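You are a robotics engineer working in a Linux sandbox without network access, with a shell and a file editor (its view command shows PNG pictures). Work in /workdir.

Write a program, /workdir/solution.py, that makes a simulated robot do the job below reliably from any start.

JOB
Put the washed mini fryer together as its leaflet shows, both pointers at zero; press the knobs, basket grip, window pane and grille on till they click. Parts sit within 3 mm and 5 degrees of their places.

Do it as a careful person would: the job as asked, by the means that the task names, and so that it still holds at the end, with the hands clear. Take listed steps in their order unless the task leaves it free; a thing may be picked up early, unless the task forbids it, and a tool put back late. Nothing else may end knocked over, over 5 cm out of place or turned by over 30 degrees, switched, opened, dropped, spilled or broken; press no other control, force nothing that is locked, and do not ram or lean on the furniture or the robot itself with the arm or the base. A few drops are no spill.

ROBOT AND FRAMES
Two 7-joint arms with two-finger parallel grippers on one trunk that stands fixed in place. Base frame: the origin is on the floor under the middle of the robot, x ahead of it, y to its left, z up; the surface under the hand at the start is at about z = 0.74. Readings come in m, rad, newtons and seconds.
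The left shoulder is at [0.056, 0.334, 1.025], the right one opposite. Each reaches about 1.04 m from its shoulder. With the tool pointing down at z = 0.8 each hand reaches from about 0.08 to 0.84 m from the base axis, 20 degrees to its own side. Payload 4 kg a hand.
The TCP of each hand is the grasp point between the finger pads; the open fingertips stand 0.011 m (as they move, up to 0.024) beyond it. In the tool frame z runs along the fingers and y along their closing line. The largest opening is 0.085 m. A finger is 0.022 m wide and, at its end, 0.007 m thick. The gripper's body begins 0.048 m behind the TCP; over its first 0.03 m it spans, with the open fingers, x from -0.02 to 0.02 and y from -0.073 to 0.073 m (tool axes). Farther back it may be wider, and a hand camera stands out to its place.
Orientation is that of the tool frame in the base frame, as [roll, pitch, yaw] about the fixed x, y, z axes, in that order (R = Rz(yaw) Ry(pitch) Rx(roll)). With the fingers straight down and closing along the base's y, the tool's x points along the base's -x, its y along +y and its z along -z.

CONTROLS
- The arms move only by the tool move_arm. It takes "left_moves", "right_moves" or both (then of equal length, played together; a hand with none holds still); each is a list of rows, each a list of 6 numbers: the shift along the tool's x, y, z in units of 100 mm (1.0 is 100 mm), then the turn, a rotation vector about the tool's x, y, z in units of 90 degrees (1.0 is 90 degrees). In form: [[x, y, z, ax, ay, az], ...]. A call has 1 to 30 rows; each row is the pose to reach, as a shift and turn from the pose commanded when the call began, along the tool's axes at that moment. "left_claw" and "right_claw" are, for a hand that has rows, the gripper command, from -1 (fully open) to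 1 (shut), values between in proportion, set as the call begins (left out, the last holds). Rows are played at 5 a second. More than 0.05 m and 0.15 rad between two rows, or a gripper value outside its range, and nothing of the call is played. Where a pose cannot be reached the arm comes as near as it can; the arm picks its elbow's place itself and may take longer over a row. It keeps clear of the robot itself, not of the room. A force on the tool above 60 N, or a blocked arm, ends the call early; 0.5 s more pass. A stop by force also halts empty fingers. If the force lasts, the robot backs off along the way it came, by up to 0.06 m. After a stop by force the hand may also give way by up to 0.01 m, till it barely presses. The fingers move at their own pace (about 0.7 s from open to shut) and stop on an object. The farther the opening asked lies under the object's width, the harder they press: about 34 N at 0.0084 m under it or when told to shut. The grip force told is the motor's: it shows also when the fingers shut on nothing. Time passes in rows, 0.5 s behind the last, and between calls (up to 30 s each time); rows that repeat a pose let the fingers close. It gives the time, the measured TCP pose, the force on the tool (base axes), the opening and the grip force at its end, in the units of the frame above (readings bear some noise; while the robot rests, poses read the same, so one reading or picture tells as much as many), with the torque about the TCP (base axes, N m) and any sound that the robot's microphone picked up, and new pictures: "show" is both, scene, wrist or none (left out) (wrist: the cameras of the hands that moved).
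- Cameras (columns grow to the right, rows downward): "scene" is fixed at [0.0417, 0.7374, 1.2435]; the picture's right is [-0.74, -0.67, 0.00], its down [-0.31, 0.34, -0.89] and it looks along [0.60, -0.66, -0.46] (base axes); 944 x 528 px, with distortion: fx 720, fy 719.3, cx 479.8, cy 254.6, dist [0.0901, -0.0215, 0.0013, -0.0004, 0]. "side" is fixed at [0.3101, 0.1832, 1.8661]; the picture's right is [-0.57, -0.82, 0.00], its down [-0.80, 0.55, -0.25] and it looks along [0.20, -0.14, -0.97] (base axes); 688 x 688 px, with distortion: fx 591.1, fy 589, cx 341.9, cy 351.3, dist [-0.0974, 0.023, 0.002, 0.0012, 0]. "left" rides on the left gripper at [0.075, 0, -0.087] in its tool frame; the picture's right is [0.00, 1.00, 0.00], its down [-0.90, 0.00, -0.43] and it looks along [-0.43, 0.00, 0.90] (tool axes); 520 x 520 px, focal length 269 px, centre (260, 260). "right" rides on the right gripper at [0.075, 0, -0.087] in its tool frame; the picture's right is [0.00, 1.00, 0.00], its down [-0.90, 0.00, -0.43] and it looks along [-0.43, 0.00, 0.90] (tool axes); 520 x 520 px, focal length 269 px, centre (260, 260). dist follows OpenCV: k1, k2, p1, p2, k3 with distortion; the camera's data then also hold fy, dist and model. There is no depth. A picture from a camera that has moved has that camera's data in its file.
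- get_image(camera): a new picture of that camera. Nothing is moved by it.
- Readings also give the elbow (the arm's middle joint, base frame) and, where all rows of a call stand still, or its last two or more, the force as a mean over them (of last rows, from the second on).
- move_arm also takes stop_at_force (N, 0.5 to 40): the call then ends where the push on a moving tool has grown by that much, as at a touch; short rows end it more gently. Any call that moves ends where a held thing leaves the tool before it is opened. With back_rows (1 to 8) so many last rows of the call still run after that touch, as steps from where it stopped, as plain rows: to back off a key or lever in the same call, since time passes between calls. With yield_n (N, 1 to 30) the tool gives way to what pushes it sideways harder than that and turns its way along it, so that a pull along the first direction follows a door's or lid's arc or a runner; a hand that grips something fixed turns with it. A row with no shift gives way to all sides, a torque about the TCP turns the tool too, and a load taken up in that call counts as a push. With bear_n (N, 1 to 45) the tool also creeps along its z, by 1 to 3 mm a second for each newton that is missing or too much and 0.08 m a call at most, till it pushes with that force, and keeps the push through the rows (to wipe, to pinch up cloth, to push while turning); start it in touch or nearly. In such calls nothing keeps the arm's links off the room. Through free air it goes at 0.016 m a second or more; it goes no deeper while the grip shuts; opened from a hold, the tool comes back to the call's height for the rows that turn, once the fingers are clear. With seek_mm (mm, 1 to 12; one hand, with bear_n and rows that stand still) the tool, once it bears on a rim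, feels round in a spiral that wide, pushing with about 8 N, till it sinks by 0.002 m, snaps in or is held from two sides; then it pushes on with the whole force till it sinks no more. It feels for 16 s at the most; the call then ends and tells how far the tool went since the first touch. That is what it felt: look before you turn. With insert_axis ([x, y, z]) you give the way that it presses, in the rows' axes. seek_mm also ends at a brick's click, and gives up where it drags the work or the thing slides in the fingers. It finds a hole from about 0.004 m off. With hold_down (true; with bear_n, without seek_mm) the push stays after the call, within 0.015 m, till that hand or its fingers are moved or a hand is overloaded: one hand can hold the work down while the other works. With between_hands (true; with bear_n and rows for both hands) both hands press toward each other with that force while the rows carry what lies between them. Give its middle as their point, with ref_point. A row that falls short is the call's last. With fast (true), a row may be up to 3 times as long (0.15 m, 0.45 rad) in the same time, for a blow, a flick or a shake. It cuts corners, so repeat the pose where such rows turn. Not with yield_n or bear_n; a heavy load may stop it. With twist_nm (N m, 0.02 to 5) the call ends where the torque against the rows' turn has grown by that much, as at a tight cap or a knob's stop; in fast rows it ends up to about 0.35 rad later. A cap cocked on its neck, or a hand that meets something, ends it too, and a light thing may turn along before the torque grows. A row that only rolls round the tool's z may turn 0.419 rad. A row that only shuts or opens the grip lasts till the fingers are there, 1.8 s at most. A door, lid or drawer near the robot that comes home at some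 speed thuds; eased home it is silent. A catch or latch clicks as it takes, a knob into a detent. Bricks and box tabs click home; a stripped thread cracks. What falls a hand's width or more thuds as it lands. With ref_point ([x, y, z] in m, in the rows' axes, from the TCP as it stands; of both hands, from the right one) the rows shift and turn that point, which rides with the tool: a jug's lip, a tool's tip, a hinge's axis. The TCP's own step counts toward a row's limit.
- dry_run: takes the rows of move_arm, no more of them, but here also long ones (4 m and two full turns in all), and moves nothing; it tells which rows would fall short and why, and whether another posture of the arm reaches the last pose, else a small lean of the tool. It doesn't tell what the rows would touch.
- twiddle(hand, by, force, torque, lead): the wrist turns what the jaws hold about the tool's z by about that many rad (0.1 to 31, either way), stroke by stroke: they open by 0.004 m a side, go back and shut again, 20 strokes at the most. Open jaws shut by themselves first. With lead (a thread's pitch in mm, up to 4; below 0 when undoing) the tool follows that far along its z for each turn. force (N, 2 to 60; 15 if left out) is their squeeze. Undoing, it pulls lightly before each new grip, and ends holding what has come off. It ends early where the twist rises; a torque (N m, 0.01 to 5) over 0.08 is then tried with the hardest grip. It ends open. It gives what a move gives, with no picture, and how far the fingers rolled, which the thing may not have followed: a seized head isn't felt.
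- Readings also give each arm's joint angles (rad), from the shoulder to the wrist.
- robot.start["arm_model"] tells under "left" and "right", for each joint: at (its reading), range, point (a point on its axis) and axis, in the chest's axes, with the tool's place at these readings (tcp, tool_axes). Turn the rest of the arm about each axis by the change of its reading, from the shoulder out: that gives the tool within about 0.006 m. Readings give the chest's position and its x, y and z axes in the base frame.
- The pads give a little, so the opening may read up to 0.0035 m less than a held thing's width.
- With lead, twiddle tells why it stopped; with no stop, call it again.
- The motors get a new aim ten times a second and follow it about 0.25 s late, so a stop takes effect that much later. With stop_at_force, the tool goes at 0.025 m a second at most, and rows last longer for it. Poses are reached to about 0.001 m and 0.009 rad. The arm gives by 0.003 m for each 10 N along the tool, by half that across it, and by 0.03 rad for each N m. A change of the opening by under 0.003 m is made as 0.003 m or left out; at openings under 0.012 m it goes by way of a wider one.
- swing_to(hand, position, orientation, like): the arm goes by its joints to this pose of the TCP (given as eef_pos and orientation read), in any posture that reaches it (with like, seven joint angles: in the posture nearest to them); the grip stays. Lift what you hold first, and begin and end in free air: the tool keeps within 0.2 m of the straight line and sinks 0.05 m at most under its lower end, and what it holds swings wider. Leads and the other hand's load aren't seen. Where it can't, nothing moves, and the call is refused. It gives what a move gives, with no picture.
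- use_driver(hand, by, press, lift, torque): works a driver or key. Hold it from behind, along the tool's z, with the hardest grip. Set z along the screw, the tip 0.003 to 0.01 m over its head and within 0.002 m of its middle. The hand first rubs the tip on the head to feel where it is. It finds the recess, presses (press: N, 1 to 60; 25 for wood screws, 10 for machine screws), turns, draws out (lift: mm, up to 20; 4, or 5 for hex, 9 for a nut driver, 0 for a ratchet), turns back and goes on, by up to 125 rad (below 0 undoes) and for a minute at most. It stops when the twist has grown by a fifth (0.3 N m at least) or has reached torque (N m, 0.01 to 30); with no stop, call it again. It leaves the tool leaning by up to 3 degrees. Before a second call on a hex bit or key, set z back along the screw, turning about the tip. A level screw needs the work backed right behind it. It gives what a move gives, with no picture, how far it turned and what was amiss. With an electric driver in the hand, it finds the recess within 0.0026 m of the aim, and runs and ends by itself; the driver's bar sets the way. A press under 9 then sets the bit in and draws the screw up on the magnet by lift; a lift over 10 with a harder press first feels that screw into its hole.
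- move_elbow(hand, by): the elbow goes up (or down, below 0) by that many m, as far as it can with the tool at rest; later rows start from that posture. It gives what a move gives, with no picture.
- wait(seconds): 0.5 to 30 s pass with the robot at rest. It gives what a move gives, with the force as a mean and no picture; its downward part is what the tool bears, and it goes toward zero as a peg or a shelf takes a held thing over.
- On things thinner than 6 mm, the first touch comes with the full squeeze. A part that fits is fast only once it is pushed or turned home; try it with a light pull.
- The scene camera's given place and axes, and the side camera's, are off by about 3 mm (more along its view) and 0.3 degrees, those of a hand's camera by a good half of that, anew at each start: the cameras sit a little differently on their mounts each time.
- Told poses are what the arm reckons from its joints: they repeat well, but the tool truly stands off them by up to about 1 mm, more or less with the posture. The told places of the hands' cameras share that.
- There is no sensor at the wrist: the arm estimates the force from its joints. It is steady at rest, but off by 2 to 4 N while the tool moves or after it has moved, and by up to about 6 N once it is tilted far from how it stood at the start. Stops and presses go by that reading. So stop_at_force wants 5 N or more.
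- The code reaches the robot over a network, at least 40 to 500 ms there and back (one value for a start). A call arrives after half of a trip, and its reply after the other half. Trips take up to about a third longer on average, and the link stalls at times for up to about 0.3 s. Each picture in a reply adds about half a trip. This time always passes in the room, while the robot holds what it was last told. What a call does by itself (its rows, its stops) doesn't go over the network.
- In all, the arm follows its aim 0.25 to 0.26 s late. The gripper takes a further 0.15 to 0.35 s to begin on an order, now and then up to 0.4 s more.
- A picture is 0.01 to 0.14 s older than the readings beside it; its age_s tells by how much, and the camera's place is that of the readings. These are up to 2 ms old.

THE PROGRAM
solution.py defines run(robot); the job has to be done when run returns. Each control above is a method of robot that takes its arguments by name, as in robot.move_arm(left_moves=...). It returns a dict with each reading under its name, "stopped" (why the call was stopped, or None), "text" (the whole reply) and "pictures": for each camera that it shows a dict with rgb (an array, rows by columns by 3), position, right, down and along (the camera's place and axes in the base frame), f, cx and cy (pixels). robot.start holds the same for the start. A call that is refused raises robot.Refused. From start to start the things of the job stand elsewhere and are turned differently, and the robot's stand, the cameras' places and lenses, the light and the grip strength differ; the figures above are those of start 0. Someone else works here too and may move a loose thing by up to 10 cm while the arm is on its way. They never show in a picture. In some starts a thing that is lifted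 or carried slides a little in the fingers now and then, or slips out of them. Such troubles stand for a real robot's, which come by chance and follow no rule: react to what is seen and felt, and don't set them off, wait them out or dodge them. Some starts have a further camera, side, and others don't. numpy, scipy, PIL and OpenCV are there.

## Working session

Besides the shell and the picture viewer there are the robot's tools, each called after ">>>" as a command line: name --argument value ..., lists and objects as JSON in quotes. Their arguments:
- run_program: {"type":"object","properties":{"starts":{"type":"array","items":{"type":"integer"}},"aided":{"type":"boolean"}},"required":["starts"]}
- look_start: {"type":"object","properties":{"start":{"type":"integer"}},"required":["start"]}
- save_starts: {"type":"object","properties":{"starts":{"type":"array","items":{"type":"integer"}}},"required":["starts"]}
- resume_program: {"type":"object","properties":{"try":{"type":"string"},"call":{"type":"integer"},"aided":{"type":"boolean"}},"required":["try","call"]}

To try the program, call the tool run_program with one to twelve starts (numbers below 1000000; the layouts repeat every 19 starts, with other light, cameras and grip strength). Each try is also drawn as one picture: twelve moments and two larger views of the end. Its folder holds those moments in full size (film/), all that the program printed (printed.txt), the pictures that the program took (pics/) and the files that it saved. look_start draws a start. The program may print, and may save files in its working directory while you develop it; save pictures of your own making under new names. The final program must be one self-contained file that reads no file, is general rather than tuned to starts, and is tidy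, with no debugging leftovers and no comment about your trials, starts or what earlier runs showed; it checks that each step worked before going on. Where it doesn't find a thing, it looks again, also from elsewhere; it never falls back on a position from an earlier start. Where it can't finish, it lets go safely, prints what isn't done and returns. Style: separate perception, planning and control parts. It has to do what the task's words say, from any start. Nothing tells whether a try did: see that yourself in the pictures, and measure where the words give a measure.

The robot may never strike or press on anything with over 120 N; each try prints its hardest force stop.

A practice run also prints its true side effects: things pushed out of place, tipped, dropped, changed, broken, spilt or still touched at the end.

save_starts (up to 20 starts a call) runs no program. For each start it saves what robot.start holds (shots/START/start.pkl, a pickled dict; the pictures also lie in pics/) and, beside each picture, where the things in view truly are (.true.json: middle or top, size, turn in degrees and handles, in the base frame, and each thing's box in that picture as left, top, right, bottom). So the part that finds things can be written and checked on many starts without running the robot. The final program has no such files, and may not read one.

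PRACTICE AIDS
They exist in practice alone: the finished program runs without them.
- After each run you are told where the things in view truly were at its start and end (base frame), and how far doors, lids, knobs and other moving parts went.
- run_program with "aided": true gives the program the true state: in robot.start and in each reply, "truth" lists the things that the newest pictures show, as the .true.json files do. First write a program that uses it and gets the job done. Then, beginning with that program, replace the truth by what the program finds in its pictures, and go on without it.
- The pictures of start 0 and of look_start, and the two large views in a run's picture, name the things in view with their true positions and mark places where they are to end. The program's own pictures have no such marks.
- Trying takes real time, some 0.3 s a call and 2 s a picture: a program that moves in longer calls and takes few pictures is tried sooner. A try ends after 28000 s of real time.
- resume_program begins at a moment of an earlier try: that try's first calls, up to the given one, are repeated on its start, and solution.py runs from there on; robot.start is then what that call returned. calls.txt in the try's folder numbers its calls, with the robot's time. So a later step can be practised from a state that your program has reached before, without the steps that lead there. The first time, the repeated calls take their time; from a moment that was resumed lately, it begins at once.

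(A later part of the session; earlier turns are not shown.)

```bash
cd /workdir/src; cat 22_finding.py 40_control.py 90_dev.py
```

```text
# ======================================================================================
# Perception: finding the parts
# ======================================================================================

BENCH = np.array([(0.22, -0.53), (0.98, 0.46)])     # the corners of the stretch of table that is searched
TILE = 0.2
# How far a part may be from a guess, in mm along and degrees about the base's axes:
STEADY = (3, 3, 0.3, 0.1, 0.1, 15)      # it has kept its height and its tilt
LEVEL = (3, 3, 6, 0.1, 0.1, 15)         # it has kept its tilt
LOOSE = (3, 3, 5, 5, 5, 15)
GLIMPSE = 0.15          # with less than this share of its edges in view, nothing can be said about a part


def known(things, part):
    return [thing for thing in things if thing is not part and thing.pose is not None]


def occluders(part, things):
    others = [(SHAPES[thing.kind_name], thing.pose) for thing in known(things, part)]
    if part.kind_name == 'dark pad' and part.host.pose is not None:
        others.append((WELL_WALLS, part.host.pose))
    return others


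def share_in_view(part, picture, things):
    *_, weights, whole = edges_in_view(SHAPES[part.kind_name], part.pose, picture, occluders(part, things))
    return weights.sum() / max(whole, 1)


def has_its_shade(part, pose, picture):
    """Whether a pad is all over as light or as dark as it should be, compared with what lies round it."""
    if part.kind_name not in SHADES or picture.changed is not None:
        return True
    levels = []
    for across in ((-12, 0, 12), (-38, -33, 33, 38)):
        pixels = picture.pixels(carry(pose, np.array(list(product(across, range(-36, 37, 6), [7]))) * MM))
        columns, rows = pixels[picture.shows(pixels)].astype(int).T
        levels.append(picture.layers[rows, columns, 0] if len(rows) else np.nan)
    darkest, lightest = np.percentile(levels[0], (5, 95)) / np.median(levels[1])
    least, most = SHADES[part.kind_name]
    return least < darkest and lightest < most


def fit_part(part, pictures, things, guess, spread):
    pivot = frame(carry(guess, part.kind.middle))
    return refine(SHAPES[part.kind_name], pictures, guess, guess, spread, occluders(part, things), pivot=pivot)


def best_start(shape, pictures, poses, shifts):
    """Of all the poses, each moved by all the shifts, the one at which the shape's edges fit best."""
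    scores = np.array([rate(shape, pictures, pose, shifts, 2, 96) for pose in poses])
    pose, shift = np.unravel_index(scores.argmax(), scores.shape)
    return frame(shifts[shift]) @ poses[pose]


def follow(part, pictures, things, guess, spread=STEADY):
    """Fit a part that lies within a centimetre of `guess`."""
    shape = SHAPES[part.kind_name]
    poses = [swung(guess, carry(guess, part.kind.middle), UP * np.degrees(0.002 * step / shape.radius)) for step in range(-3, 4)]
    depth = 12 if spread == LEVEL and len(pictures) > 1 else 0
    start = best_start(shape, pictures, poses, grid((9, 1.5), (9, 1.5), (depth, 3)))
    near, far = (fit_part(part, pictures, things, pose, spread) for pose in (guess, start))
    return far if far.support > near.support + 0.02 else near


def confirm(part, pictures, things, sighting, leniency=0.0):
    """The sighting with the support that the pictures give it one by one; None if that isn't enough."""
    views = [fit_part(part, [picture], things, sighting.pose, STEADY) for picture in pictures]
    seen = np.array([view.seen for view in views])
    if seen.max() < GLIMPSE or not has_its_shade(part, sighting.pose, pictures[seen.argmax()]):
        return None
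    support = np.average([view.support for view in views], weights=seen ** 2)
    clearest = views[int(np.argmax(seen * [view.support for view in views]))]
    return Sighting(clearest.pose, support, seen.max()) if support > SHAPES[part.kind_name].sure - leniency else None


def measure(part, pictures, things):
    """Where exactly a part is, and whether it lies otherwise than was thought; None if it isn't there."""
    steady = follow(part, pictures, things, part.pose, LEVEL if part.kind.perch and not part.on_fryer else STEADY)
    loose = follow(part, pictures, things, steady.pose, LOOSE)
    changed = loose.support > steady.support + 0.07
    sighting = confirm(part, pictures, things, loose if changed else steady, leniency=0.08 * part.on_fryer)
    return sighting and (sighting.pose, changed)


def gauge(part, picture):
    """Where a held part is, which may have slid down in the fingers, swivelled or, held by one end, sagged."""
    shape, guess = SHAPES[part.kind_name], part.pose
    pivot = frame(picture.tool[:3, 3], guess[:3, :3])
    lever = np.clip(carry(inverse(pivot) @ guess, part.kind.middle)[0] / 0.03, -1, 1)
    poses = [swung(guess, pivot[:3, 3], guess[:3, 1] * lever * angle) for angle in (0, 1.5, 3, 4.5, 6, 8)]
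    start = best_start(shape, [picture], poses, grid((0, 1), (0, 1), (9, 1)) - UP * 0.007)
    tilts = 0.3 + 2 * abs(picture.tool[:3, 1] @ guess[:3, :2]) + (0, 3 * abs(lever))
    spread = (0.8, 0.8, 6, *tilts, np.degrees(0.0005 / shape.radius))
    near, far = (refine(shape, [picture], pose, guess, spread, pivot=pivot) for pose in (guess, start))
    return far if far.support > near.support + 0.04 else near


def rests_of(kind, step, most=180):
    """The poses in which a kind of part lies on the origin, tipped to all sides in steps of so many degrees."""
    rests = []
    for tilt in range(0, min(most, 90 if kind.two_faced else 180) + 1, step):
        sides = max(round(360 * np.sin(np.radians(tilt)) / step), 1)
        rests += [kind.resting(turn(UP * 360 * side / sides)[1] * tilt) for side in range(sides)]
    return rests


def likely_poses(part, pictures, things, rests, area, heights):
    """The poses between the corners `area` at which the part's edges fit, the best first."""
    shape = SHAPES[part.kind_name]
    step = 2.2 * (2 + int(np.searchsorted((0.02, 0.07), shape.radius)))
    yaws = np.linspace(0, part.kind.period, int(part.kind.period / np.degrees(1.3 * step * MM / shape.radius)), endpoint=False)
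    counts = np.ceil(np.ptp(area, axis=0) / TILE - 0.01).astype(int)
    size = np.ptp(area, axis=0) / counts
    nearest = min((picture.eye[2] - TABLE - np.mean(heights) for picture in pictures), default=1)
    slack = round(step * np.clip(0.16 / nearest, 0.45, 0.9))
    scores, poses = [], []
    for tile in np.ndindex(*counts):
        middle = np.append(area[0] + (np.array(tile) + 0.5) * size, TABLE + np.mean(heights))
        plane = grid((size[0] / 2 / MM, step), (size[1] / 2 / MM, step), (0, 1))
        for thing in known(things, part):
            if min(heights) < 0.02 or thing.kind is part.kind and thing.kind_name not in SHADES:
                plane = plane[thing.distances((middle + plane) * (1, 1, 0) + UP * (thing.corners[:, 2].min() + 0.003)) > 0.004]
        shifts = np.vstack([plane + UP * (height - np.mean(heights)) for height in heights])
        showing = [picture for picture in pictures if picture.shows(picture.pixels(middle + shifts)).any()]
        if not showing:
            continue
        for rest, yaw in product(rests, yaws):
            pose = level(*middle, yaw) @ rest
            fits = rate(shape, showing, pose, shifts, slack)
            for _ in range(3):
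                best = fits.argmax()
                if fits[best] > 0.1:
                    scores.append(fits[best])
                    poses.append(frame(shifts[best]) @ pose)
                    fits[np.sum((shifts - shifts[best]) ** 2, axis=1) < 0.02 ** 2] = 0
    scores, poses = np.array(scores), np.reshape(poses, (-1, 4, 4))
    middles = poses[:, :3, :3] @ part.kind.middle + poses[:, :3, 3]
    while np.any(scores > 0):
        best = scores.argmax()
        yield poses[best]
        near = np.linalg.norm(middles - middles[best], axis=1) < 0.02
        scores[near] *= 0.97
        for twin in part.alike(poses[best]):
            cosines = (np.einsum('ij,nij->n', twin[:3, :3], poses[:, :3, :3]) - 1) / 2
            scores[near & (cosines > np.cos(np.radians(max(1.5 * yaws[1], 20))))] = 0


def merit(part, sighting):
    """How far a sighting is beyond doubt: lying flat on the table speaks for it, being much hidden against it."""
    return (sighting.support - SHAPES[part.kind_name].sure + 0.06 * replace(part, pose=sighting.pose).steady
            - 0.5 * max(0.75 - sighting.seen, 0))


def is_possible(part, things, sighting):
    """Whether enough of the part shows, and it isn't sunk into the table or into a thing beside it."""
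    lying = replace(part, pose=sighting.pose)
    points = carry(sighting.pose, SHAPES[part.kind_name].points[::5])
    if sighting.seen < (0.35 if lying.on_fryer else 0.55 if lying.upset else 0.4) or points[:, 2].min() < TABLE - 0.008:
        return False
    return lying.on_fryer or not lying.upset or all(thing.distances(points).min() > -0.014 for thing in known(things, part))


def search(part, pictures, things, area, rests, heights, leniency=0.0):
    """The sightings of a part between the corners `area`, the best first."""
    spread = LOOSE if len(rests) > 1 else LEVEL if len(heights) > 1 else STEADY
    found = []
    for pose in islice(likely_poses(part, pictures, things, rests, area, heights), 16):
        sighting = follow(part, pictures, things, pose, spread)
        for _ in range(2 if len(rests) > 1 else 0):
            sighting = fit_part(part, pictures, things, sighting.pose, spread)
        sighting = confirm(part, pictures, things, sighting, leniency) if sighting.support > 0.3 else None
        if sighting and is_possible(part, things, sighting):
            found.append(sighting)
            if len(rests) == 1 and merit(part, sighting) > 0.2:
                break
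    return sorted(found, key=lambda sighting: -merit(part, sighting))


def on_table(part):
    """The heights at which a part may lie off the fryer."""
    return sorted({0.0, part.kind.perch * MM})


def around(point, reach):
    """The corners of the stretch of table round a point."""
    return np.clip(point[:2] + np.array([[-reach], [reach]]), *BENCH)


def guess_poses(part, pictures, things, area):
    """Sightings of a part that may have tumbled over the table: the plain ones first, then the doubtful."""
    doubtful = []
    for rests in ([part.kind.resting()], rests_of(part.kind, 90), rests_of(part.kind, 20)):
        for sighting in search(part, pictures, things, area, rests, on_table(part), 0.2):
            if merit(part, sighting) > 0:
                yield sighting
            else:
                doubtful.append(sighting)
    yield from sorted(doubtful, key=lambda sighting: -merit(part, sighting))


def how_it_lies(part, pictures, things, area, heights):
    """A list with the best sighting of a part, tipped in any way, in a small area, or with none."""
    upright, tipped = (search(part, pictures, things, area, rests, heights, 0.1)
                       for rests in ([part.kind.resting()], rests_of(part.kind, 15)))
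    if upright and not (tipped and merit(part, tipped[0]) > merit(part, upright[0]) + 0.04):
        return upright[:1]
    return tipped[:1]


def changed_places(part, pictures, things):
    """The places at which something of the part's size best accounts for what has changed in the pictures."""
    radius = SHAPES[part.kind_name].radius
    points = np.append(BENCH.mean(axis=0), TABLE + 0.1) + grid((380, 10), (490, 10), (95, 10))
    low = np.flatnonzero(points[:, 2] < TABLE + 0.01)
    votes, hidden = np.zeros((len(pictures), len(points))), np.zeros((len(pictures), len(low)), bool)
    for view, picture in enumerate(pictures):
        shares = cv2.GaussianBlur(np.float32(picture.changed), None, 1.2 * radius * picture.focal)
        votes[view] = ndimage.map_coordinates(shares, picture.pixels(points).T[::-1], order=1)
        for thing in filter(lambda thing: thing.fitted, things):
            into = inverse(thing.pose)
            hidden[view] |= SHAPES[thing.kind_name].hides(carry(into, points[low]), carry(into, picture.eye))
    votes[:, low] = np.where(hidden, 0.7 * np.max(votes[:, low] * ~hidden, axis=0), votes[:, low])
    scores = np.sort(votes, axis=0)[-2]
    scores = (scores > 0.12) * (scores + np.mean(votes, axis=0))
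    while scores.max() > 0:
        place = points[scores.argmax()]
        yield place
        scores[np.linalg.norm((points - place) * (1, 1, 0.3), axis=1) < radius + 0.02] = 0


def how_it_fell(part, pictures, things, place):
    """A list with the best sighting of a part near a place on the table or the fryer, or with none."""
    radius, height = SHAPES[part.kind_name].radius, place[2] - TABLE
    levels = [on_table(part)] if height < radius + 0.03 else []
    if height > 0.04 and min(thing.distances(place[None])[0] for thing in things if thing.fitted) < 0.02 + radius / 2:
        levels.append(np.arange(height + 0.015, max(height - radius - 0.015, 0.02), -0.005 - radius / 15))
    area = around(place, 0.02 + radius / 2)
    found = [sighting for heights in levels for sighting in how_it_lies(part, pictures, things, area, heights)]
    return sorted(found, key=lambda sighting: -merit(part, sighting))[:1]

# ======================================================================================
# Control
# ======================================================================================

class Setback(Exception):
    """A step didn't come off; the part has to be looked for and tried again."""
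    weight = 1          # how many tries it uses up


class NotFound(Setback):
    weight = 5


class Driver:
    """Moves the hands by poses in the base frame and keeps the newest readings."""
    ROWS, ROW_TURN = 30, 7.5

    def __init__(self, robot):
        self.robot = robot
        self.readings = robot.start
        self.aims = {hand: self.pose(hand) for hand in HANDS}
        self.snapped = False

    def pose(self, hand):
        angles = self.readings[hand + '_orientation']
        return frame(self.readings[hand + '_eef_pos'], Rotation.from_euler('xyz', angles).as_matrix())

    def gap(self, hand):
        return self.readings[hand + '_finger_gap']

    def elbow(self, hand):
        return np.array(self.readings[hand + '_elbow'])

    def call(self, control, **arguments):
        try:
            self.readings = getattr(self.robot, control)(**arguments)
        except self.robot.Refused as refusal:
            raise Setback(f'the robot refused a move ({refusal})') from refusal
        self.snapped |= 'snap' in str(self.readings.get('heard', ''))
        return self.readings['stopped']

    def resync(self, hands):
        for hand in hands:
            self.aims[hand] = self.pose(hand)

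    def move(self, paths, step=0.04, gap=None, touch=None):
        """Follow each hand's list of poses; True if they got to the end without a stop."""
        legs = [{hand: self.aims[hand] for hand in paths}] + [dict(zip(paths, poses)) for poses in zip(*paths.values())]
        lengths = [max(max(np.divide(apart(a[hand], b[hand]), (step, self.ROW_TURN))) for hand in paths)
                   for a, b in zip(legs, legs[1:])]
        marks = np.concatenate([[0], np.cumsum(np.maximum(lengths, 1e-6))])
        stations = np.interp(np.linspace(0, marks[-1], 2 + int(marks[-1]))[1:], marks, np.arange(len(legs)))
        rows = []
        for station in [*stations] + [stations[-1]] * (1 if touch else 2):
            leg = min(int(station), len(legs) - 2)
            rows.append({hand: between(legs[leg][hand], legs[leg + 1][hand], station - leg) for hand in paths})
        for first in range(0, len(rows), self.ROWS):
            batch = rows[first:first + self.ROWS]
            arguments = {'stop_at_force': touch} if touch else {}
            for hand in paths:
                arguments[hand + '_moves'] = [self.row(self.aims[hand], poses[hand]) for poses in batch]
                if gap is not None:
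                    arguments[hand + '_claw'] = self.claw(gap)
            if stop := self.call('move_arm', **arguments):
                if 'left the tool' in stop:
                    self.call('wait', seconds=1.0)
                self.resync(paths)
                return False
            self.aims.update(batch[-1])
        if any(apart(self.aims[hand], self.pose(hand))[0] > 0.004 for hand in paths) and not touch:
            self.resync(paths)
        return True

    @staticmethod
    def row(start, goal):
        step = inverse(start) @ goal
        return [*map(float, step[:3, 3] * 10), *map(float, Rotation.from_matrix(step[:3, :3]).as_rotvec(degrees=True) / 90)]

    @staticmethod
    def claw(gap):
        return float(np.clip(1 - 2 * gap / WIDEST, -1, 1))

    def grip(self, hands, gap):
        arguments = {hand + '_moves': [[0.0] * 6] for hand in hands}
        self.call('move_arm', **arguments, **{hand + '_claw': self.claw(gap) for hand in hands})

    def bear(self, hand, force, seek=None, pull=np.zeros(3)):
        """Press straight down, feeling round for a hole if `seek` (mm) is given or moving sideways by `pull`."""
        start = self.aims[hand]
        shares = np.linspace(0, 1, 5 + int(np.linalg.norm(pull) / 0.008))
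        arguments = {hand + '_moves': [self.row(start, frame(pull * share) @ start) for share in shares], 'bear_n': force,
                     'insert_axis': (start[:3, :3].T @ -UP).tolist()}
        self.call('move_arm', **arguments, **({'seek_mm': seek} if seek else {}))
        self.resync([hand])

    def swing(self, hand, tool, joints):
        angles = Rotation.from_matrix(tool[:3, :3]).as_euler('xyz')
        stopped = self.call('swing_to', hand=hand, position=tool[:3, 3].tolist(), orientation=angles.tolist(),
                            like=joints.tolist())
        self.aims[hand] = self.pose(hand) if stopped else tool

    def photograph(self, hand):
        return self.robot.get_image(camera=hand)['pictures'][hand]


# ---------------- development overlay ----------------
import pickle, sys, traceback, time
TRUE_NAMES={'housing':'mini fryer housing','pan':'enamel oil pan','heater':'heating unit','knob':'pointer knob','basket':'small mesh basket','grip':'basket grip','cover':'mini fryer cover','pane':'window pane','pale pad':'grease filter pad','dark pad':'charcoal filter pad','grille':'vent grille','leaflet':'mini fryer leaflet'}
LOG=open('log.txt','w'); SHOTS=[]; CTX=[]; ASM=[]; T0=time.time(); HOOKS=[]
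def say(*a): print(*a,file=LOG,flush=True)
def P3(M): return 'None' if M is None else '(%.4f %.4f %.4f y%.1f t%.1f)'%(*M[:3,3],yaw_of(M),tilt_of(M))
def stack():
    f=sys._getframe(2); n=[]
    while f:
        if f.f_code.co_name not in('call','move','<listcomp>','<dictcomp>','<module>','run','wrap','photograph','look','_call','_photo','inner','go_along') and 'solution' in f.f_code.co_filename: n.append(f.f_code.co_name)
        f=f.f_back
    return '<'.join(n[:3])
_c=Driver.call
def _call(s,control,**kw):
    st=_c(s,control,**kw); L=s.readings; s.n=getattr(s,'n',0)+1
    hs=[h for h in HANDS if h+'_moves' in kw or kw.get('hand')==h]
    say(s.n,'%.0f'%L['time_s'],stack(),{k:v for k,v in kw.items() if k in('stop_at_force','bear_n','seek_mm')} or '',*['%s %s n%d F%s g%.1f/%.0f E%.2f/%.2f'%(h[0],np.round(L[h+'_eef_pos'],4).tolist(),len(kw.get(h+'_moves',[])),L[h+'_contact_force'],L[h+'_finger_gap']*1e3,L[h+'_grip_force'],L[h+'_elbow'][1],np.linalg.norm(L[h+'_elbow']-ASM[0].arms[h].elbow(s.pose(h)))) for h in hs],'STOP '+st.replace('the force on the tool changed by as much as was asked','touch').replace('stopped in row','').replace('; the commanded pose is now the measured one','')[:200] if st else '','HEARD '+str(L['heard']) if L.get('heard') else '')
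    return st
Driver.call=_call
def _photo(s,hand):
    r=s.robot.get_image(camera=hand); s.n=getattr(s,'n',0)+1; raw=dict(r['pictures'][hand]); raw['truth']=r.get('truth') or []; raw['n']=s.n
    A=ASM[0]; cur=CTX[-1] if CTX else None
    SHOTS.append(dict({k:v for k,v in raw.items() if k!='rgb'},hand=hand,gap=s.gap(hand),why=stack(),part=cur,tool=s.pose(hand),aim=s.aims[hand],poses={p.name:(None if p.pose is None else p.pose.copy(),p.fitted) for p in A.things},hold=A.hold and (A.hold.part.name,A.hold.hands,A.hold.tools)))
    t=[(x['centre'],x['yaw']+90,x['tilt']) for x in raw['truth'] if cur and x['name']==TRUE_NAMES[next(p for p in A.things if p.name==cur).kind_name]]
    say(s.n,'PIC',hand[0],stack(),*(['true',*t] if t else []))
    return raw
Driver.photograph=_photo
def spy(owner,name,text,before=False):
    f=owner[name] if isinstance(owner,dict) else getattr(owner,name)
    def inner(*a,**k):
        if before: say(text(*a))
        r=f(*a,**k)
        if not before: say(text(r,*a))
        return r
    owner.__setitem__(name,inner) if isinstance(owner,dict) else setattr(owner,name,inner)
G=globals()
def _fit(s,step,part): CTX.append(part.name); return '===== %s cpu %.0f wall %.0f'%(part.name,time.process_time(),time.time()-T0)
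spy(Assembly,'persist',_fit,True)
spy(Assembly,'take',lambda s,h:'  TAKE %s spin %.0f lean %s w %.0f %s -> %s'%(h.hands,*(lambda a:(a[0],np.round(a[1])))(spin_and_lean(h.part.pose@h.tools[0])),h.grasp.width*1e3,P3(h.part.pose),P3(h.goal)),True)
spy(G,'search',lambda r,p,pics,T,area,rests,hs,*a:'  SEARCH %s r%d h%d cpu%.0f %s'%(p.name,len(rests),len(hs),time.process_time(),' '.join('%.2f%s'%(x.support,P3(x.pose)) for x in r[:3])))
spy(Scout,'find',lambda r,s,p:'  NOTE found %s %s'%(p.name,P3(r)))
spy(Scout,'find_fallen',lambda r,s,p:'  NOTE fallen %s %s cpu%.0f'%(p.name,P3(r),time.process_time()))
spy(G,'how_it_fell',lambda r,p,pics,T,place:'  FELL %s %s'%(place.round(3),[(round(x.support,2),round(x.seen,2),P3(x.pose)) for x in r]))
spy(G,'plan_trim',lambda r,p:'  TRIM %s %.4f %.1f'%(p.name,*apart(r,p.pose)))
spy(G,'plan_righting',lambda r,*a:'  NOTE righting %s cpu%.0f'%(r and (r.hands,P3(r.goal)),time.process_time()))
spy(G,'measure',lambda r,p,*a:'  MEASURE %s %s %s'%(p.name,P3(r[0] if r else None),'CHANGED' if r and r[1] else ''))
spy(G,'gauge',lambda r,p,*a:'  GAUGE %.2f d%s a%.1f %s'%(r.support,np.round((r.pose-p.pose)[:3,3]*1e3,1),apart(r.pose,p.pose)[1],'NOTE slid' if r.support>.55 and (apart(r.pose,p.pose)[0]>.0025 or apart(r.pose,p.pose)[1]>2) else ''))
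_follow=follow
def follow(part,pictures,things,guess,*a):
    r=_follow(part,pictures,things,guess,*a); who=sys._getframe(1).f_code.co_name
    if who not in('search',): say('    follow',who,part.name,'%.2f seen %.2f'%(r.support,r.seen),np.round((r.pose-guess)[:3,3]*1e3,1),'a%.1f'%apart(r.pose,guess)[1])
    return r
spy(Part,'is_seated',lambda r,p:'  SEATED %s %s a%.1f'%(r,np.round((inverse(p.nearest_seat())@p.pose)[:3,3]*1e3,1),apart(p.nearest_seat(),p.pose)[1]))
_init=Setback.__init__
def init(s,msg): say('  SETBACK',msg); _init(s,msg)
Setback.__init__=init
def run(robot):
    A=Assembly(robot); ASM.append(A)
    try:
        if HOOKS: HOOKS[0](A)
        else: A.run()
    except Exception: say(traceback.format_exc()); print(traceback.format_exc()[-150:])
    finally: pickle.dump(SHOTS,open('shots.pkl','wb')); pickle.dump(A.mounts,open('mounts.pkl','wb')); say('END cpu %.0f wall %.0f'%(time.process_time(),time.time()-T0))
```

```bash
cd /workdir/src; cat 30_planning.py
```

```text
# ======================================================================================
# Planning
# ======================================================================================

BACK_WALL, SIDE_WALL = 0.985, -0.53
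TOPPLES = 72                            # let go at a smaller tilt than this, a flat part falls onto its underside
FOOD_SIDE, FOOD_HEIGHT = 0.44, 0.04     # trays stand on the table beyond this y


class Arm:
    """What one arm can reach with its elbow up."""
    UPPER, FORE, WRIST, STRETCH = 0.4208, 0.3143, 0.3095, 0.722

    def __init__(self, hand, start):
        self.side = 1 if hand == 'left' else -1
        self.shoulder = np.array(start['chest position']) + (0.056, 0.334 * self.side, 0)
        self.limits = np.array(start['arm_model'][hand]['range'])
        self.home = frame((0.43, 0.35 * self.side, 1.04), tool_axes(180))

    def to_wrist(self, tool):
        return tool[:3, 3] - self.WRIST * tool[:3, 2] - self.shoulder

    def elbow(self, tool):
        span = self.to_wrist(tool)
        length = min(np.linalg.norm(span), self.UPPER + self.FORE - 0.002)
        out = span / np.linalg.norm(span)
        over = UP - out * out[2]
        along = (self.UPPER ** 2 - self.FORE ** 2 + length ** 2) / (2 * length)
        return self.shoulder + out * along + over / np.linalg.norm(over) * np.sqrt(self.UPPER ** 2 - along ** 2)

    def joints(self, tool):
        upper = (self.elbow(tool) - self.shoulder) / self.UPPER
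        fore = self.to_wrist(tool) - upper * self.UPPER
        fore /= np.linalg.norm(fore)
        hinge = np.cross(upper, fore) / np.linalg.norm(np.cross(upper, fore))
        first, second = (np.column_stack([np.cross(hinge, link), hinge, link]) for link in (upper, fore))
        q1, q2, q3 = Rotation.from_matrix(first).as_euler('ZYZ')
        q5, q6, q7 = Rotation.from_matrix(second.T @ tool[:3, :3] @ turn(UP * 180)).as_euler('ZYZ')
        return np.array([-q1, q2, q3, np.arccos(upper @ fore), q5, q6, q7]) * np.tile((self.side, 1), 4)[:7]

    def reaches(self, tool):
        if (not 0.3 < np.linalg.norm(self.to_wrist(tool)) <= self.STRETCH or tool[1, 3] * self.side < -0.2
                or self.elbow(tool)[1] < SIDE_WALL + 0.125):
            return False
        joints = self.joints(tool)
        margin = np.array([0.05, 0.05, 0.05, 0.05, 0.9, 0.08, 0.35])
        return bool(joints[5] > 0.3 and np.all(joints > self.limits[:, 0] + margin)
                    and np.all(joints < self.limits[:, 1] - margin))

    def drawn_in(self, tool):
        """The level shift that brings a pose within reach."""
        span = self.to_wrist(tool)
        out = np.linalg.norm(span[:2])
        allowed = np.sqrt(max(self.STRETCH ** 2 - span[2] ** 2, 0.04))
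        return np.append(span[:2] * min(allowed / out - 1, 0), 0)

    def unwound(self, tool):
        """The tool's spin, counted so that it doesn't pass the stop of the last joint."""
        span = self.to_wrist(tool)
        bearing = np.degrees(np.arctan2(span[1], span[0]))
        return bearing + (spin_and_lean(tool)[0] - bearing) % 360


class Room:
    """The table, the walls and the blocks of some parts, as things to keep clear of."""

    def __init__(self, parts):
        self.parts = [part for part in parts if part.pose is not None]

    def clearance(self, points, table=True):
        x, y, z = points.T
        return min(BACK_WALL - x.max(), y.min() - SIDE_WALL, z.min() - TABLE if table else 1,
                   np.maximum(FOOD_SIDE - y, z - TABLE - FOOD_HEIGHT).min(),
                   *(part.distances(points).min() for part in self.parts))

    def lift_needed(self, points, margin):
        """How far the points have to be raised to pass over everything."""
        floor = np.where(points[:, 1] > FOOD_SIDE - margin, TABLE + FOOD_HEIGHT, TABLE + 0.01)
        for part in self.parts:
            heading = level(0, 0, 0, yaw_of(part.pose))
            blocks = carry(inverse(heading) @ part.pose, part.kind.corners).reshape(-1, 8, 3)
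            least, most = blocks.min(axis=1), blocks.max(axis=1)
            local = carry(inverse(heading), points)[:, None]
            over = np.all(((local > least - margin) & (local < most + margin))[..., :2], axis=2)
            floor = np.maximum(floor, (over * most[:, 2]).max(axis=1))
        return max((floor + margin - points[:, 2]).max(), 0.0)


def plan_route(room, carriers, start, goal, points, via=(), margin=0.02, lowest=0.0):
    """Poses from `start` to `goal` that keep `points`, given in the tool's frame, above everything.

    `carriers` lists the arms that come along, each with its tool's pose in the leading tool's frame.
    """
    arm = carriers[0][0]
    stations = np.array([[*pose[:3, 3], arm.unwound(pose), *spin_and_lean(pose)[1]] for pose in (start, *via, goal)])
    ends, line = stations[[0, -1]], stations[:1]
    for first, second in zip(stations, stations[1:]):
        steps = 1 + int(max(np.linalg.norm((second - first)[:2]) / 0.015, np.linalg.norm((second - first)[3:]) / 6))
        line = np.vstack([line, np.linspace(first, second, steps + 1)[1:]])
    count = len(line)
    line[:, 2] = max(ends[:, 2].min(), lowest)
    poses = [frame(row[:3], tool_axes(row[3], row[4:])) for row in line]
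    for _ in range(3):
        for pose in poses:
            for carrier, offset in carriers:
                pose[:3, 3] += carrier.drawn_in(pose @ offset)
            placed = carry(pose, points)
            pose[:2, 3] += min(BACK_WALL - placed[:, 0].max(), 0), max(SIDE_WALL - placed[:, 1].min(), 0)
        heights = np.array([pose[2, 3] + room.lift_needed(carry(pose, points), margin) for pose in poses])
        heights[[0, -1]] = np.maximum(heights[[0, -1]], ends[:, 2])
        steps = np.maximum(abs(np.arange(count)[:, None] - np.arange(count)) - 1, 0)
        for pose, height in zip(poses, (heights - 0.02 * steps).max(axis=1)):
            pose[2, 3] = height
    return poses + [goal]


def plan_approach(part, goal):
    """Poses by which a part from the table comes to a goal over the fryer from the side, not across the pan."""
    aside = 0.12 + np.ptp(carry(goal, part.kind.corners)[:, 1]) / 2
    offset = part.pose[1, 3] - goal[1, 3]
    return [frame((0, np.sign(offset) * aside, 0)) @ goal] if abs(offset) > aside and not part.on_fryer else []


def close_up(part):
    """The point to look at and the distance for a close picture of the part."""
    size = np.ptp(part.kind.corners, axis=0)
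    return part.middle + UP * 0.3 * size[2], max(0.19, 1.35 * size[:2].max())


def plan_view(room, arms, target, distance, avoid=()):
    """A hand and a pose from which its camera looks down on `target`, as steeply as it can."""
    sight = CAMERA_AXES @ (0, -0.37, 1) / np.hypot(0.37, 1)
    points = hand_points(WIDEST)
    among_things = target[2] < TABLE + 0.035 and distance < 0.3
    options = []
    for hand, spin, slope, way in product(HANDS, (180, 225, 135, 270, 90), (0, 8, 16, 24, 32, 40, 50), (0, 50, -50)):
        out = (target - arms[hand].shoulder)[:2]
        axes = tool_axes(spin, turn(UP * way)[:2, :2] @ unit(out) * slope)
        tool = frame(target - axes @ (sight * distance + CAMERA_PLACE), axes)
        blocked = among_things and room.clearance(target - np.linspace(0.04, distance, 12)[:, None] * (axes @ sight)) < 0.014
        options.append((slope + abs(spin - 180) / 10 + abs(way) / 2 + 20 * np.linalg.norm(out) + 70 * blocked, hand, tool))
    for _, hand, tool in sorted(options, key=lambda option: option[0]):
        fresh = all(apart(tool, earlier)[1] > 40 for earlier in avoid)
        if fresh and arms[hand].reaches(tool) and room.clearance(carry(tool, points)) > 0.02:
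            return hand, tool
    return None


@dataclass
class Hold:
    """A part, the hands that take it, their poses in its frame and the pose that it is to get."""
    part: Part
    hands: tuple
    grasp: Grasp
    tools: tuple
    goal: np.ndarray
    origin: np.ndarray = None
    lifted: bool = False

    def at(self, pose):
        return {hand: pose @ tool for hand, tool in zip(self.hands, self.tools)}

    def above(self, height):
        """The hands' poses over the part, on the steepest way along which the fingers slide onto it."""
        across = (self.part.pose @ self.tools[0])[:3, 1]
        return self.at(frame(unit(UP - across * across[2]) * height) @ self.part.pose)


def coming_down(points):
    """The points together with those that they pass on their way down."""
    return np.vstack([points + UP * height for height in (0, 0.025, 0.05, 0.08, 0.11)])


def grasp_works(parts, arms, hold, pose, opening, rise, floor=TABLE + 0.0005):
    """Whether the hands can come straight down from `rise` to the part at `pose`."""
    others = [part for part in parts if part is not hold.part]
    at_seat = (hold.grasp.seats and tilt_of(pose) < 10 and abs((pose - hold.part.seat)[:3, 3]).max() < 0.01
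               and (pose is hold.goal or not hold.part.kind.flat))
    around_body = Room(others)
    around_fingers = Room([part for part in others if not (at_seat and part.fitted)])
    for hand, tool in hold.at(pose).items():
        if not (arms[hand].reaches(tool) and arms[hand].reaches(raised(tool, rise))):
            return False
        shut = carry(tool, finger_points(hold.grasp.width))
        if (shut[:, 2].min() < floor or around_fingers.clearance(shut, table=False) < 0.0005
                or around_fingers.clearance(coming_down(carry(tool, finger_points(opening))), table=False) < 0.001
                or around_body.clearance(coming_down(carry(tool, body_points(opening)))) < 0.005):
            return False
    return True


def plan_hold(parts, arms, part, pose, goals, seating, grasps=None):
    """The cheapest way to take the part at `pose` and bring it to one of `goals`, or None."""
    options = []
    for grasp, goal in product(grasps or part.kind.grasps, goals):
        if grasp.seats or not seating:
            turning = abs(wrapped(yaw_of(goal) - yaw_of(pose)))
            for hands in ([HANDS, HANDS[::-1]] if len(grasp.tools) == 2 else [(hand,) for hand in HANDS]):
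                hold = Hold(part, hands, grasp, grasp.tools, goal)
                tool = pose @ grasp.tools[0]
                crossing = -100 * sum(arms[hand].side * at[1, 3] for hand, at in hold.at(pose).items())
                facing = 3 * (tool[1, 0] < -0.5) + 8 * (tool[0, 0] < -0.7)
                options.append((grasp.cost + turning / 10 + crossing + facing + part.aversion(tool), hold))
    rise = part.kind.entry * MM + 0.015 if seating else 0.03
    for _, hold in sorted(options, key=lambda option: option[0]):
        crossed = len(hold.hands) == 2 and any(
            tools['left'][1, 3] < tools['right'][1, 3] + 0.09 or tools['left'][0, 0] < 0
            for tools in (hold.at(pose), hold.at(hold.goal)))
        if (not crossed and grasp_works(parts, arms, hold, pose, hold.grasp.opening, 0.04)
                and grasp_works(parts, arms, hold, hold.goal, hold.grasp.width + 0.008, rise, TABLE - 0.004)):
            return hold
    return None


def bare_spots(parts, part, outline):
    """Poses on the bare table around the fryer where this outline has room, the nearest to the part first."""
    room = Room([other for other in parts if other is not part])
    spots = [level(x, y, TABLE) for x in np.arange(0.34, 0.75, 0.04) for y in np.arange(-0.38, 0.35, 0.04)]
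    spots.sort(key=lambda spot: np.linalg.norm((spot[:2, 3] - part.middle[:2])) + abs(spot[0, 3] - 0.52))
    margins = np.array([room.clearance(carry(spot, outline * (1, 1, 0) + UP * 0.003), table=False) for spot in spots])
    return [spot for spot, margin in zip(spots, margins) if margin >= min(0.045, margins.max() - 0.01) > 0]


def plan_regrasp(parts, arms, part):
    """A hold that takes the part to a bare spot from where it can be taken to its seat, or None."""
    yaws = np.arange(0, 360, part.kind.period)
    for spot in bare_spots(parts, part, part.kind.underside)[:20]:
        if plan_hold(parts, arms, part, spot, part.seats(), seating=True):
            hold = plan_hold(parts, arms, part, part.pose, [spot @ level(0, 0, 0, yaw) for yaw in yaws], seating=False)
            if hold:
                return hold
    return None


def pinching_lines(part):
    """Place, direction, width and depth of the part's fairly level pinching lines; on a flat part, also levelled."""
    for place, direction, width in part.kind.jaws:
        place, across = carry(part.pose, np.array(place) * MM), part.pose[:3, :3] @ direction
        if abs(across[2]) < 0.7:
            yield place, across, width * MM, 0.006
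        if part.kind.flat and direction == X and 0.1 < abs(across[2]) < 0.55:
            yield place, unit(across * (1, 1, 0)), width * MM, 0.006 + abs(across[2]) * width * MM / 2


def free_grasps(part):
    """Grasps for a part that lies anyhow: along its pinching lines, rolled about them."""
    lowest = part.corners[:, 2].min()
    floor = lowest + 0.002 if lowest > TABLE + 0.006 else TABLE + 0.0012
    for (place, across, gap, depth), side, roll in product(pinching_lines(part), (1, -1), range(-50, 51, 10)):
        across = side * across
        along = turn(across * roll) @ unit(across * across[2] - UP)
        tool = frame(place + along * (depth - finger_reach(gap)), np.column_stack([np.cross(across, along), across, along]))
        lift = max(floor - carry(tool, finger_points(gap))[:, 2].min(), 0)
        tool = raised(tool, lift)
        if lift < 0.013 and part.distances(carry(tool, body_points(gap))).min() > 0.003:
            for spare, extra in ((0.018, 0), (0.008, 15), (0.004, 30))[:3 if part.on_fryer else 1]:
                cost = 0.2 * abs(roll) + 20 * abs(across[2]) + extra
                yield Grasp((inverse(part.pose) @ tool,), gap, min(gap + spare, WIDEST), cost, False)


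def seat_grasps(part):
    """Grasps through the notches of the well for a part that lies askew in it."""
    for grasp, narrower in product(part.kind.grasps if part.kind.sunken else (), (0, 0.007)):
        grasp = replace(grasp, opening=grasp.opening - narrower, cost=grasp.cost - 10 + 1000 * narrower)
        tool = part.seat @ grasp.tools[0]
        along, across, depth = carry(inverse(tool), part.middle)
        tool = tool @ frame((0, across, 0))
        if (grasp.seats and abs(along) < 0.035 and abs(across) < 0.02 and 0 < finger_reach(grasp.width) - depth < 0.022
                and part.distances(coming_down(carry(tool, finger_points(grasp.opening)))).min() > 0.001):
            yield replace(grasp, tools=(inverse(part.pose) @ tool,))


def plan_turn(parts, arms, part):
    """A hold that lays the part on a bare spot as nearly upright as the wrist allows, or None."""
    leans = np.array([(roll, slant) for roll in range(-80, 81, 5) for slant in range(-55, 56, 5)
                      if np.hypot(roll / 80, slant / 55) <= 1])
    attitudes = np.array([DOWN @ turn((slant, roll, 0)) for roll, slant in leans])
    options = {}
    for grasp, hand in product([*seat_grasps(part), *free_grasps(part)], HANDS):
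        hold = Hold(part, (hand,), grasp, grasp.tools, None)
        if grasp_works(parts, arms, hold, part.pose, grasp.opening, 0.04):
            held = inverse(grasp.tools[0])
            upright = attitudes[:, 2] @ held[:3, 2]
            tilts = np.degrees(np.arccos(np.clip(abs(upright) if part.kind.two_faced else upright, -1, 1)))
            bottoms, hand_bottoms = ((attitudes[:, 2] @ points.T).min(axis=1) for points in (
                carry(held, part.kind.corners), np.vstack([finger_points(grasp.opening), body_points(grasp.opening) + UP * 0.006])))
            drops = np.maximum(bottoms - hand_bottoms + 0.001, 0)
            costs = (tilts + grasp.cost + 0.25 * np.hypot(*leans.T) + 2000 * drops - 30 * arms[hand].side * part.middle[1]
                     + part.aversion(part.pose @ grasp.tools[0]))
            for most in (80, 70, 60, 45, 30):
                best = np.argmin(costs + 1000 * (np.hypot(*leans.T) > most))
                if drops[best] < 0.012:
                    options[id(grasp), hand, best] = costs[best], hold, attitudes[best] @ held[:3, :3], drops[best]
    spots = bare_spots(parts, part, grid((60, 60), (60, 60), (0, 1)))
    room = Room([other for other in parts if other is not part])
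    for _, hold, rotation, drop in sorted(options.values(), key=lambda option: option[0])[:60]:
        arm, start = arms[hold.hands[0]], part.pose @ hold.tools[0]
        lying = raised(part.kind.resting(Rotation.from_matrix(rotation).as_rotvec(degrees=True)), drop)
        for spot in spots[:24:3]:
            goals = [spot @ level(0, 0, 0, yaw) @ lying for yaw in range(0, 360, 30)]
            for hold.goal in sorted(goals, key=lambda goal: abs(arm.unwound(goal @ hold.tools[0]) - arm.unwound(start))):
                if (grasp_works(parts, arms, hold, hold.goal, hold.grasp.opening, 0.04)
                        and room.clearance(carry(hold.goal, part.kind.corners), table=False) > 0.01
                        and passable(arm, start, hold.goal @ hold.tools[0])):
                    return hold
    return None


def plan_righting(parts, arms, part):
    """A hold that turns the part toward upright or first takes it to where there is room for that, or None."""
    def gains(hold):
        return hold and (not part.kind.flat or part.kind.two_faced or tilt_of(hold.goal) < TOPPLES)

    hold = plan_turn(parts, arms, part)
    if gains(hold) or hold is None:
        return hold
    grasps = [grasp for grasp in free_grasps(part) if grasp.cost < 7]
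    lying = level(0, 0, 0, -yaw_of(part.pose)) @ frame(-np.append(part.middle[:2], part.corners[:, 2].min())) @ part.pose
    for spot, yaw in product(bare_spots(parts, part, grid((60, 60), (60, 60), (0, 1)))[::4], range(0, 180, 30)):
        staged = replace(part, pose=spot @ level(0, 0, 0, yaw) @ lying)
        distance, angle = apart(part.turned_like(staged.pose, part.pose), part.pose)
        if (distance > 0.03 or angle > 20) and gains(plan_turn([other for other in parts if other is not part], arms, staged)):
            if move := plan_hold(parts, arms, part, part.pose, part.alike(staged.pose), False, grasps):
                return move
    return hold


def passable(arm, start, goal):
    """Whether the wrist can turn from one pose to the other on the way that a route takes."""
    route = plan_route(Room([]), [(arm, np.eye(4))], raised(start, 0.04), raised(goal, 0.04), np.zeros((1, 3)))
    return all(arm.reaches(tool) for tool in route[::2])


def roomiest(parts, part, pose):
    """The pose on the table near this one at which the part has the most room."""
    room = Room([other for other in parts if other is not part])
    poses = [frame(shift) @ pose for shift in grid((40, 20), (40, 20), (0, 1))]
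    return max(poses, key=lambda other: min(room.clearance(carry(other, part.kind.underside + UP * 0.005), table=False), 0.05)
               - 0.05 * apart(other, pose)[0])


def plan_rake(parts, arms, part):
    """Hand, opening and the two ends of a stroke that draws a flat part nearer with the fingertips."""
    room = Room([other for other in parts if other is not part])
    outline = carry(part.pose, part.kind.underside)
    middle = outline.mean(axis=0)
    facing = wrapped(yaw_of(part.pose), 90)
    options = []
    for hand, share, slope, sideways, gap, stroke in product(
            HANDS, (1.0, 0.6, 0.0), range(10, 56, 5), (0, -10, 10, -20, 20), (0.04, 0.01), (0.09, 0.05)):
        heading = turn(UP * facing * share)
        tip = middle + heading[:, 0] * (((outline - middle) @ heading[:, 0]).max() + 0.012)
        axes = tool_axes(180 + facing * share, heading[:2, :2] @ (slope, sideways))
        tool = frame(tip - axes[:, 2] * finger_reach(gap), axes)
        tool = raised(tool, part.pose[2, 3] + 0.002 - carry(tool, finger_points(gap))[:, 2].min())
        cost = (slope + 2 * abs(sideways) + 20 * (1 - share) - 400 * gap - 300 * stroke
                - 100 * arms[hand].side * middle[1])
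        options.append((cost, hand, gap, tool, -heading[:, 0] * (stroke + 0.012)))
    for _, hand, gap, tool, pull in sorted(options, key=lambda option: option[0]):
        shifts = [frame(pull * share) for share in (0, 0.25, 0.5, 0.75, 1)]
        if (arms[hand].reaches(raised(tool, 0.03)) and all(arms[hand].reaches(shift @ tool) for shift in shifts)
                and all(room.clearance(carry(shift @ tool, hand_points(gap)), table=False) > 0.006 for shift in shifts)
                and all(room.clearance(carry(shift, outline + UP * 0.003), table=False) > 0.004 for shift in shifts[2:])):
            return hand, gap, tool, shifts[-1] @ tool
    return None


def helpful_pulls(room, part):
    """Level shifts that take a part onto a seat that it has just missed, or to where it is easier to take."""
    tall = Room([other for other in room.parts if other.corners[:, 2].max() > TABLE + 0.03])
    outline = carry(part.pose, part.kind.underside) * (1, 1, 0) + UP * (part.corners[:, 2].min() + 0.003)
    least = min(room.clearance(outline, table=False), 0.005) - 0.001

    def ease(pull):
        place = (part.middle + pull)[:2]
        remote = np.linalg.norm(place - np.clip(place, (0.4, -0.38), (0.7, 0.32)))
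        return min(tall.clearance(outline + pull + UP * 0.03, table=False), 0.08) - 0.7 * remote

    strokes = (0.02,) if part.on_fryer else (0.1, 0.05)
    pulls = [turn(UP * heading)[:, 0] * stroke for heading, stroke in product(range(0, 360, 20), strokes)]
    pulls = [pull for pull in pulls if ease(pull) > ease(0 * pull) + 0.01
             and all(room.clearance(outline + pull * share, table=False) > least for share in (0.1, 0.25, 0.5, 0.75, 1))]
    home = (carry(part.seat, part.kind.middle) - part.middle) * (1, 1, 0)
    missed = (part.kind.flat and 0.0015 < np.linalg.norm(home) < 0.04
              and abs(yaw_of(inverse(part.nearest_seat()) @ part.pose)) < 4)
    return [home + 0.001 * unit(home)] * int(missed) + sorted(pulls, key=ease, reverse=True)


def plan_drag(parts, arms, part):
    """Hand, pose and pull with which the shut fingertips, pressed on a part, draw it to a better place."""
    if part.kind.perch and not (part.upset or part.steady or part.on_fryer):
        return None
    room = Room([other for other in parts if other is not part])
    leans = [np.zeros(2)] + [turn(UP * way)[:2, 0] * slope for slope in range(10, 56, 10) for way in range(0, 360, 30)]
    points = hand_points(0)
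    floor = part.middle[2] + 0.004 if part.on_fryer else part.corners[:, 2].min() + 0.002
    for pull in helpful_pulls(room, part):
        along = unit(pull) if part.kind_name == 'knob' else part.pose[:3, int(part.kind.flat)] * (1, 1, 0)
        tip = part.middle + along * (along @ unit(pull)) * min(0.27 * np.ptp(part.corners @ along), np.linalg.norm(pull))
        for lean, hand, spin in product(leans, sorted(HANDS, key=lambda hand: -arms[hand].side * tip[1]), (180, 135, 225, 90, 270)):
            axes = tool_axes(spin, lean)
            tool = frame(tip - axes[:, 2] * finger_reach(0), axes)
            tool = raised(tool, floor - carry(tool, points)[:, 2].min())
            if (lean @ pull[:2] <= 0 and arms[hand].reaches(raised(tool, 0.04)) and arms[hand].reaches(tool)
                    and arms[hand].reaches(frame(pull) @ tool) and carry(tool, body_points(0))[:, 2].min() > TABLE + 0.01
                    and all(room.clearance(coming_down(carry(tool, points) + pull * share), table=False) > 0.003
                            for share in (0, 0.5, 1))):
                return hand, tool, pull
    return None


def plan_press(parts, arms, part):
    """Hand, opening and pose with which the fingertips rest on top of the part."""
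    *top, gap = np.array(part.kind.press) * MM
    room = Room([other for other in parts if other is not part])
    for slope, hand, spin in product((0, 5, 10, 15, 20, 25), HANDS[::-1], ACROSS_X if gap else (180, 270, 90)):
        out = (part.pose[:3, 3] - arms[hand].shoulder)[:2]
        axes = tool_axes(yaw_of(part.pose) + spin, out / np.linalg.norm(out) * slope)
        tool = frame(carry(part.pose, top) - axes[:, 2] * finger_reach(gap), axes)
        tips = carry(tool, finger_points(gap))
        touching = tips[tips[:, 2] < tips[:, 2].min() + 0.001].mean(axis=0)
        tool[:3, 3] += carry(part.pose, top) - touching if not gap else UP * (carry(part.pose, top) - touching)
        if arms[hand].reaches(raised(tool, 0.02)) and room.clearance(carry(tool, body_points(gap))) > 0.005:
            return hand, gap, tool
    return None


def plan_trim(part):
    """The pose that a fitted knob should be turned to, or the basket's grip be slid to."""
    if part.kind_name == 'knob':
        return part.pose @ level(0, 0, 0, -yaw_of(inverse(part.seat) @ part.pose))
    wanted = part.host.seat @ frame(np.array(part.place) * MM)
    return frame(-(inverse(wanted) @ part.pose)[0, 3] * wanted[:3, 0]) @ part.pose
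```

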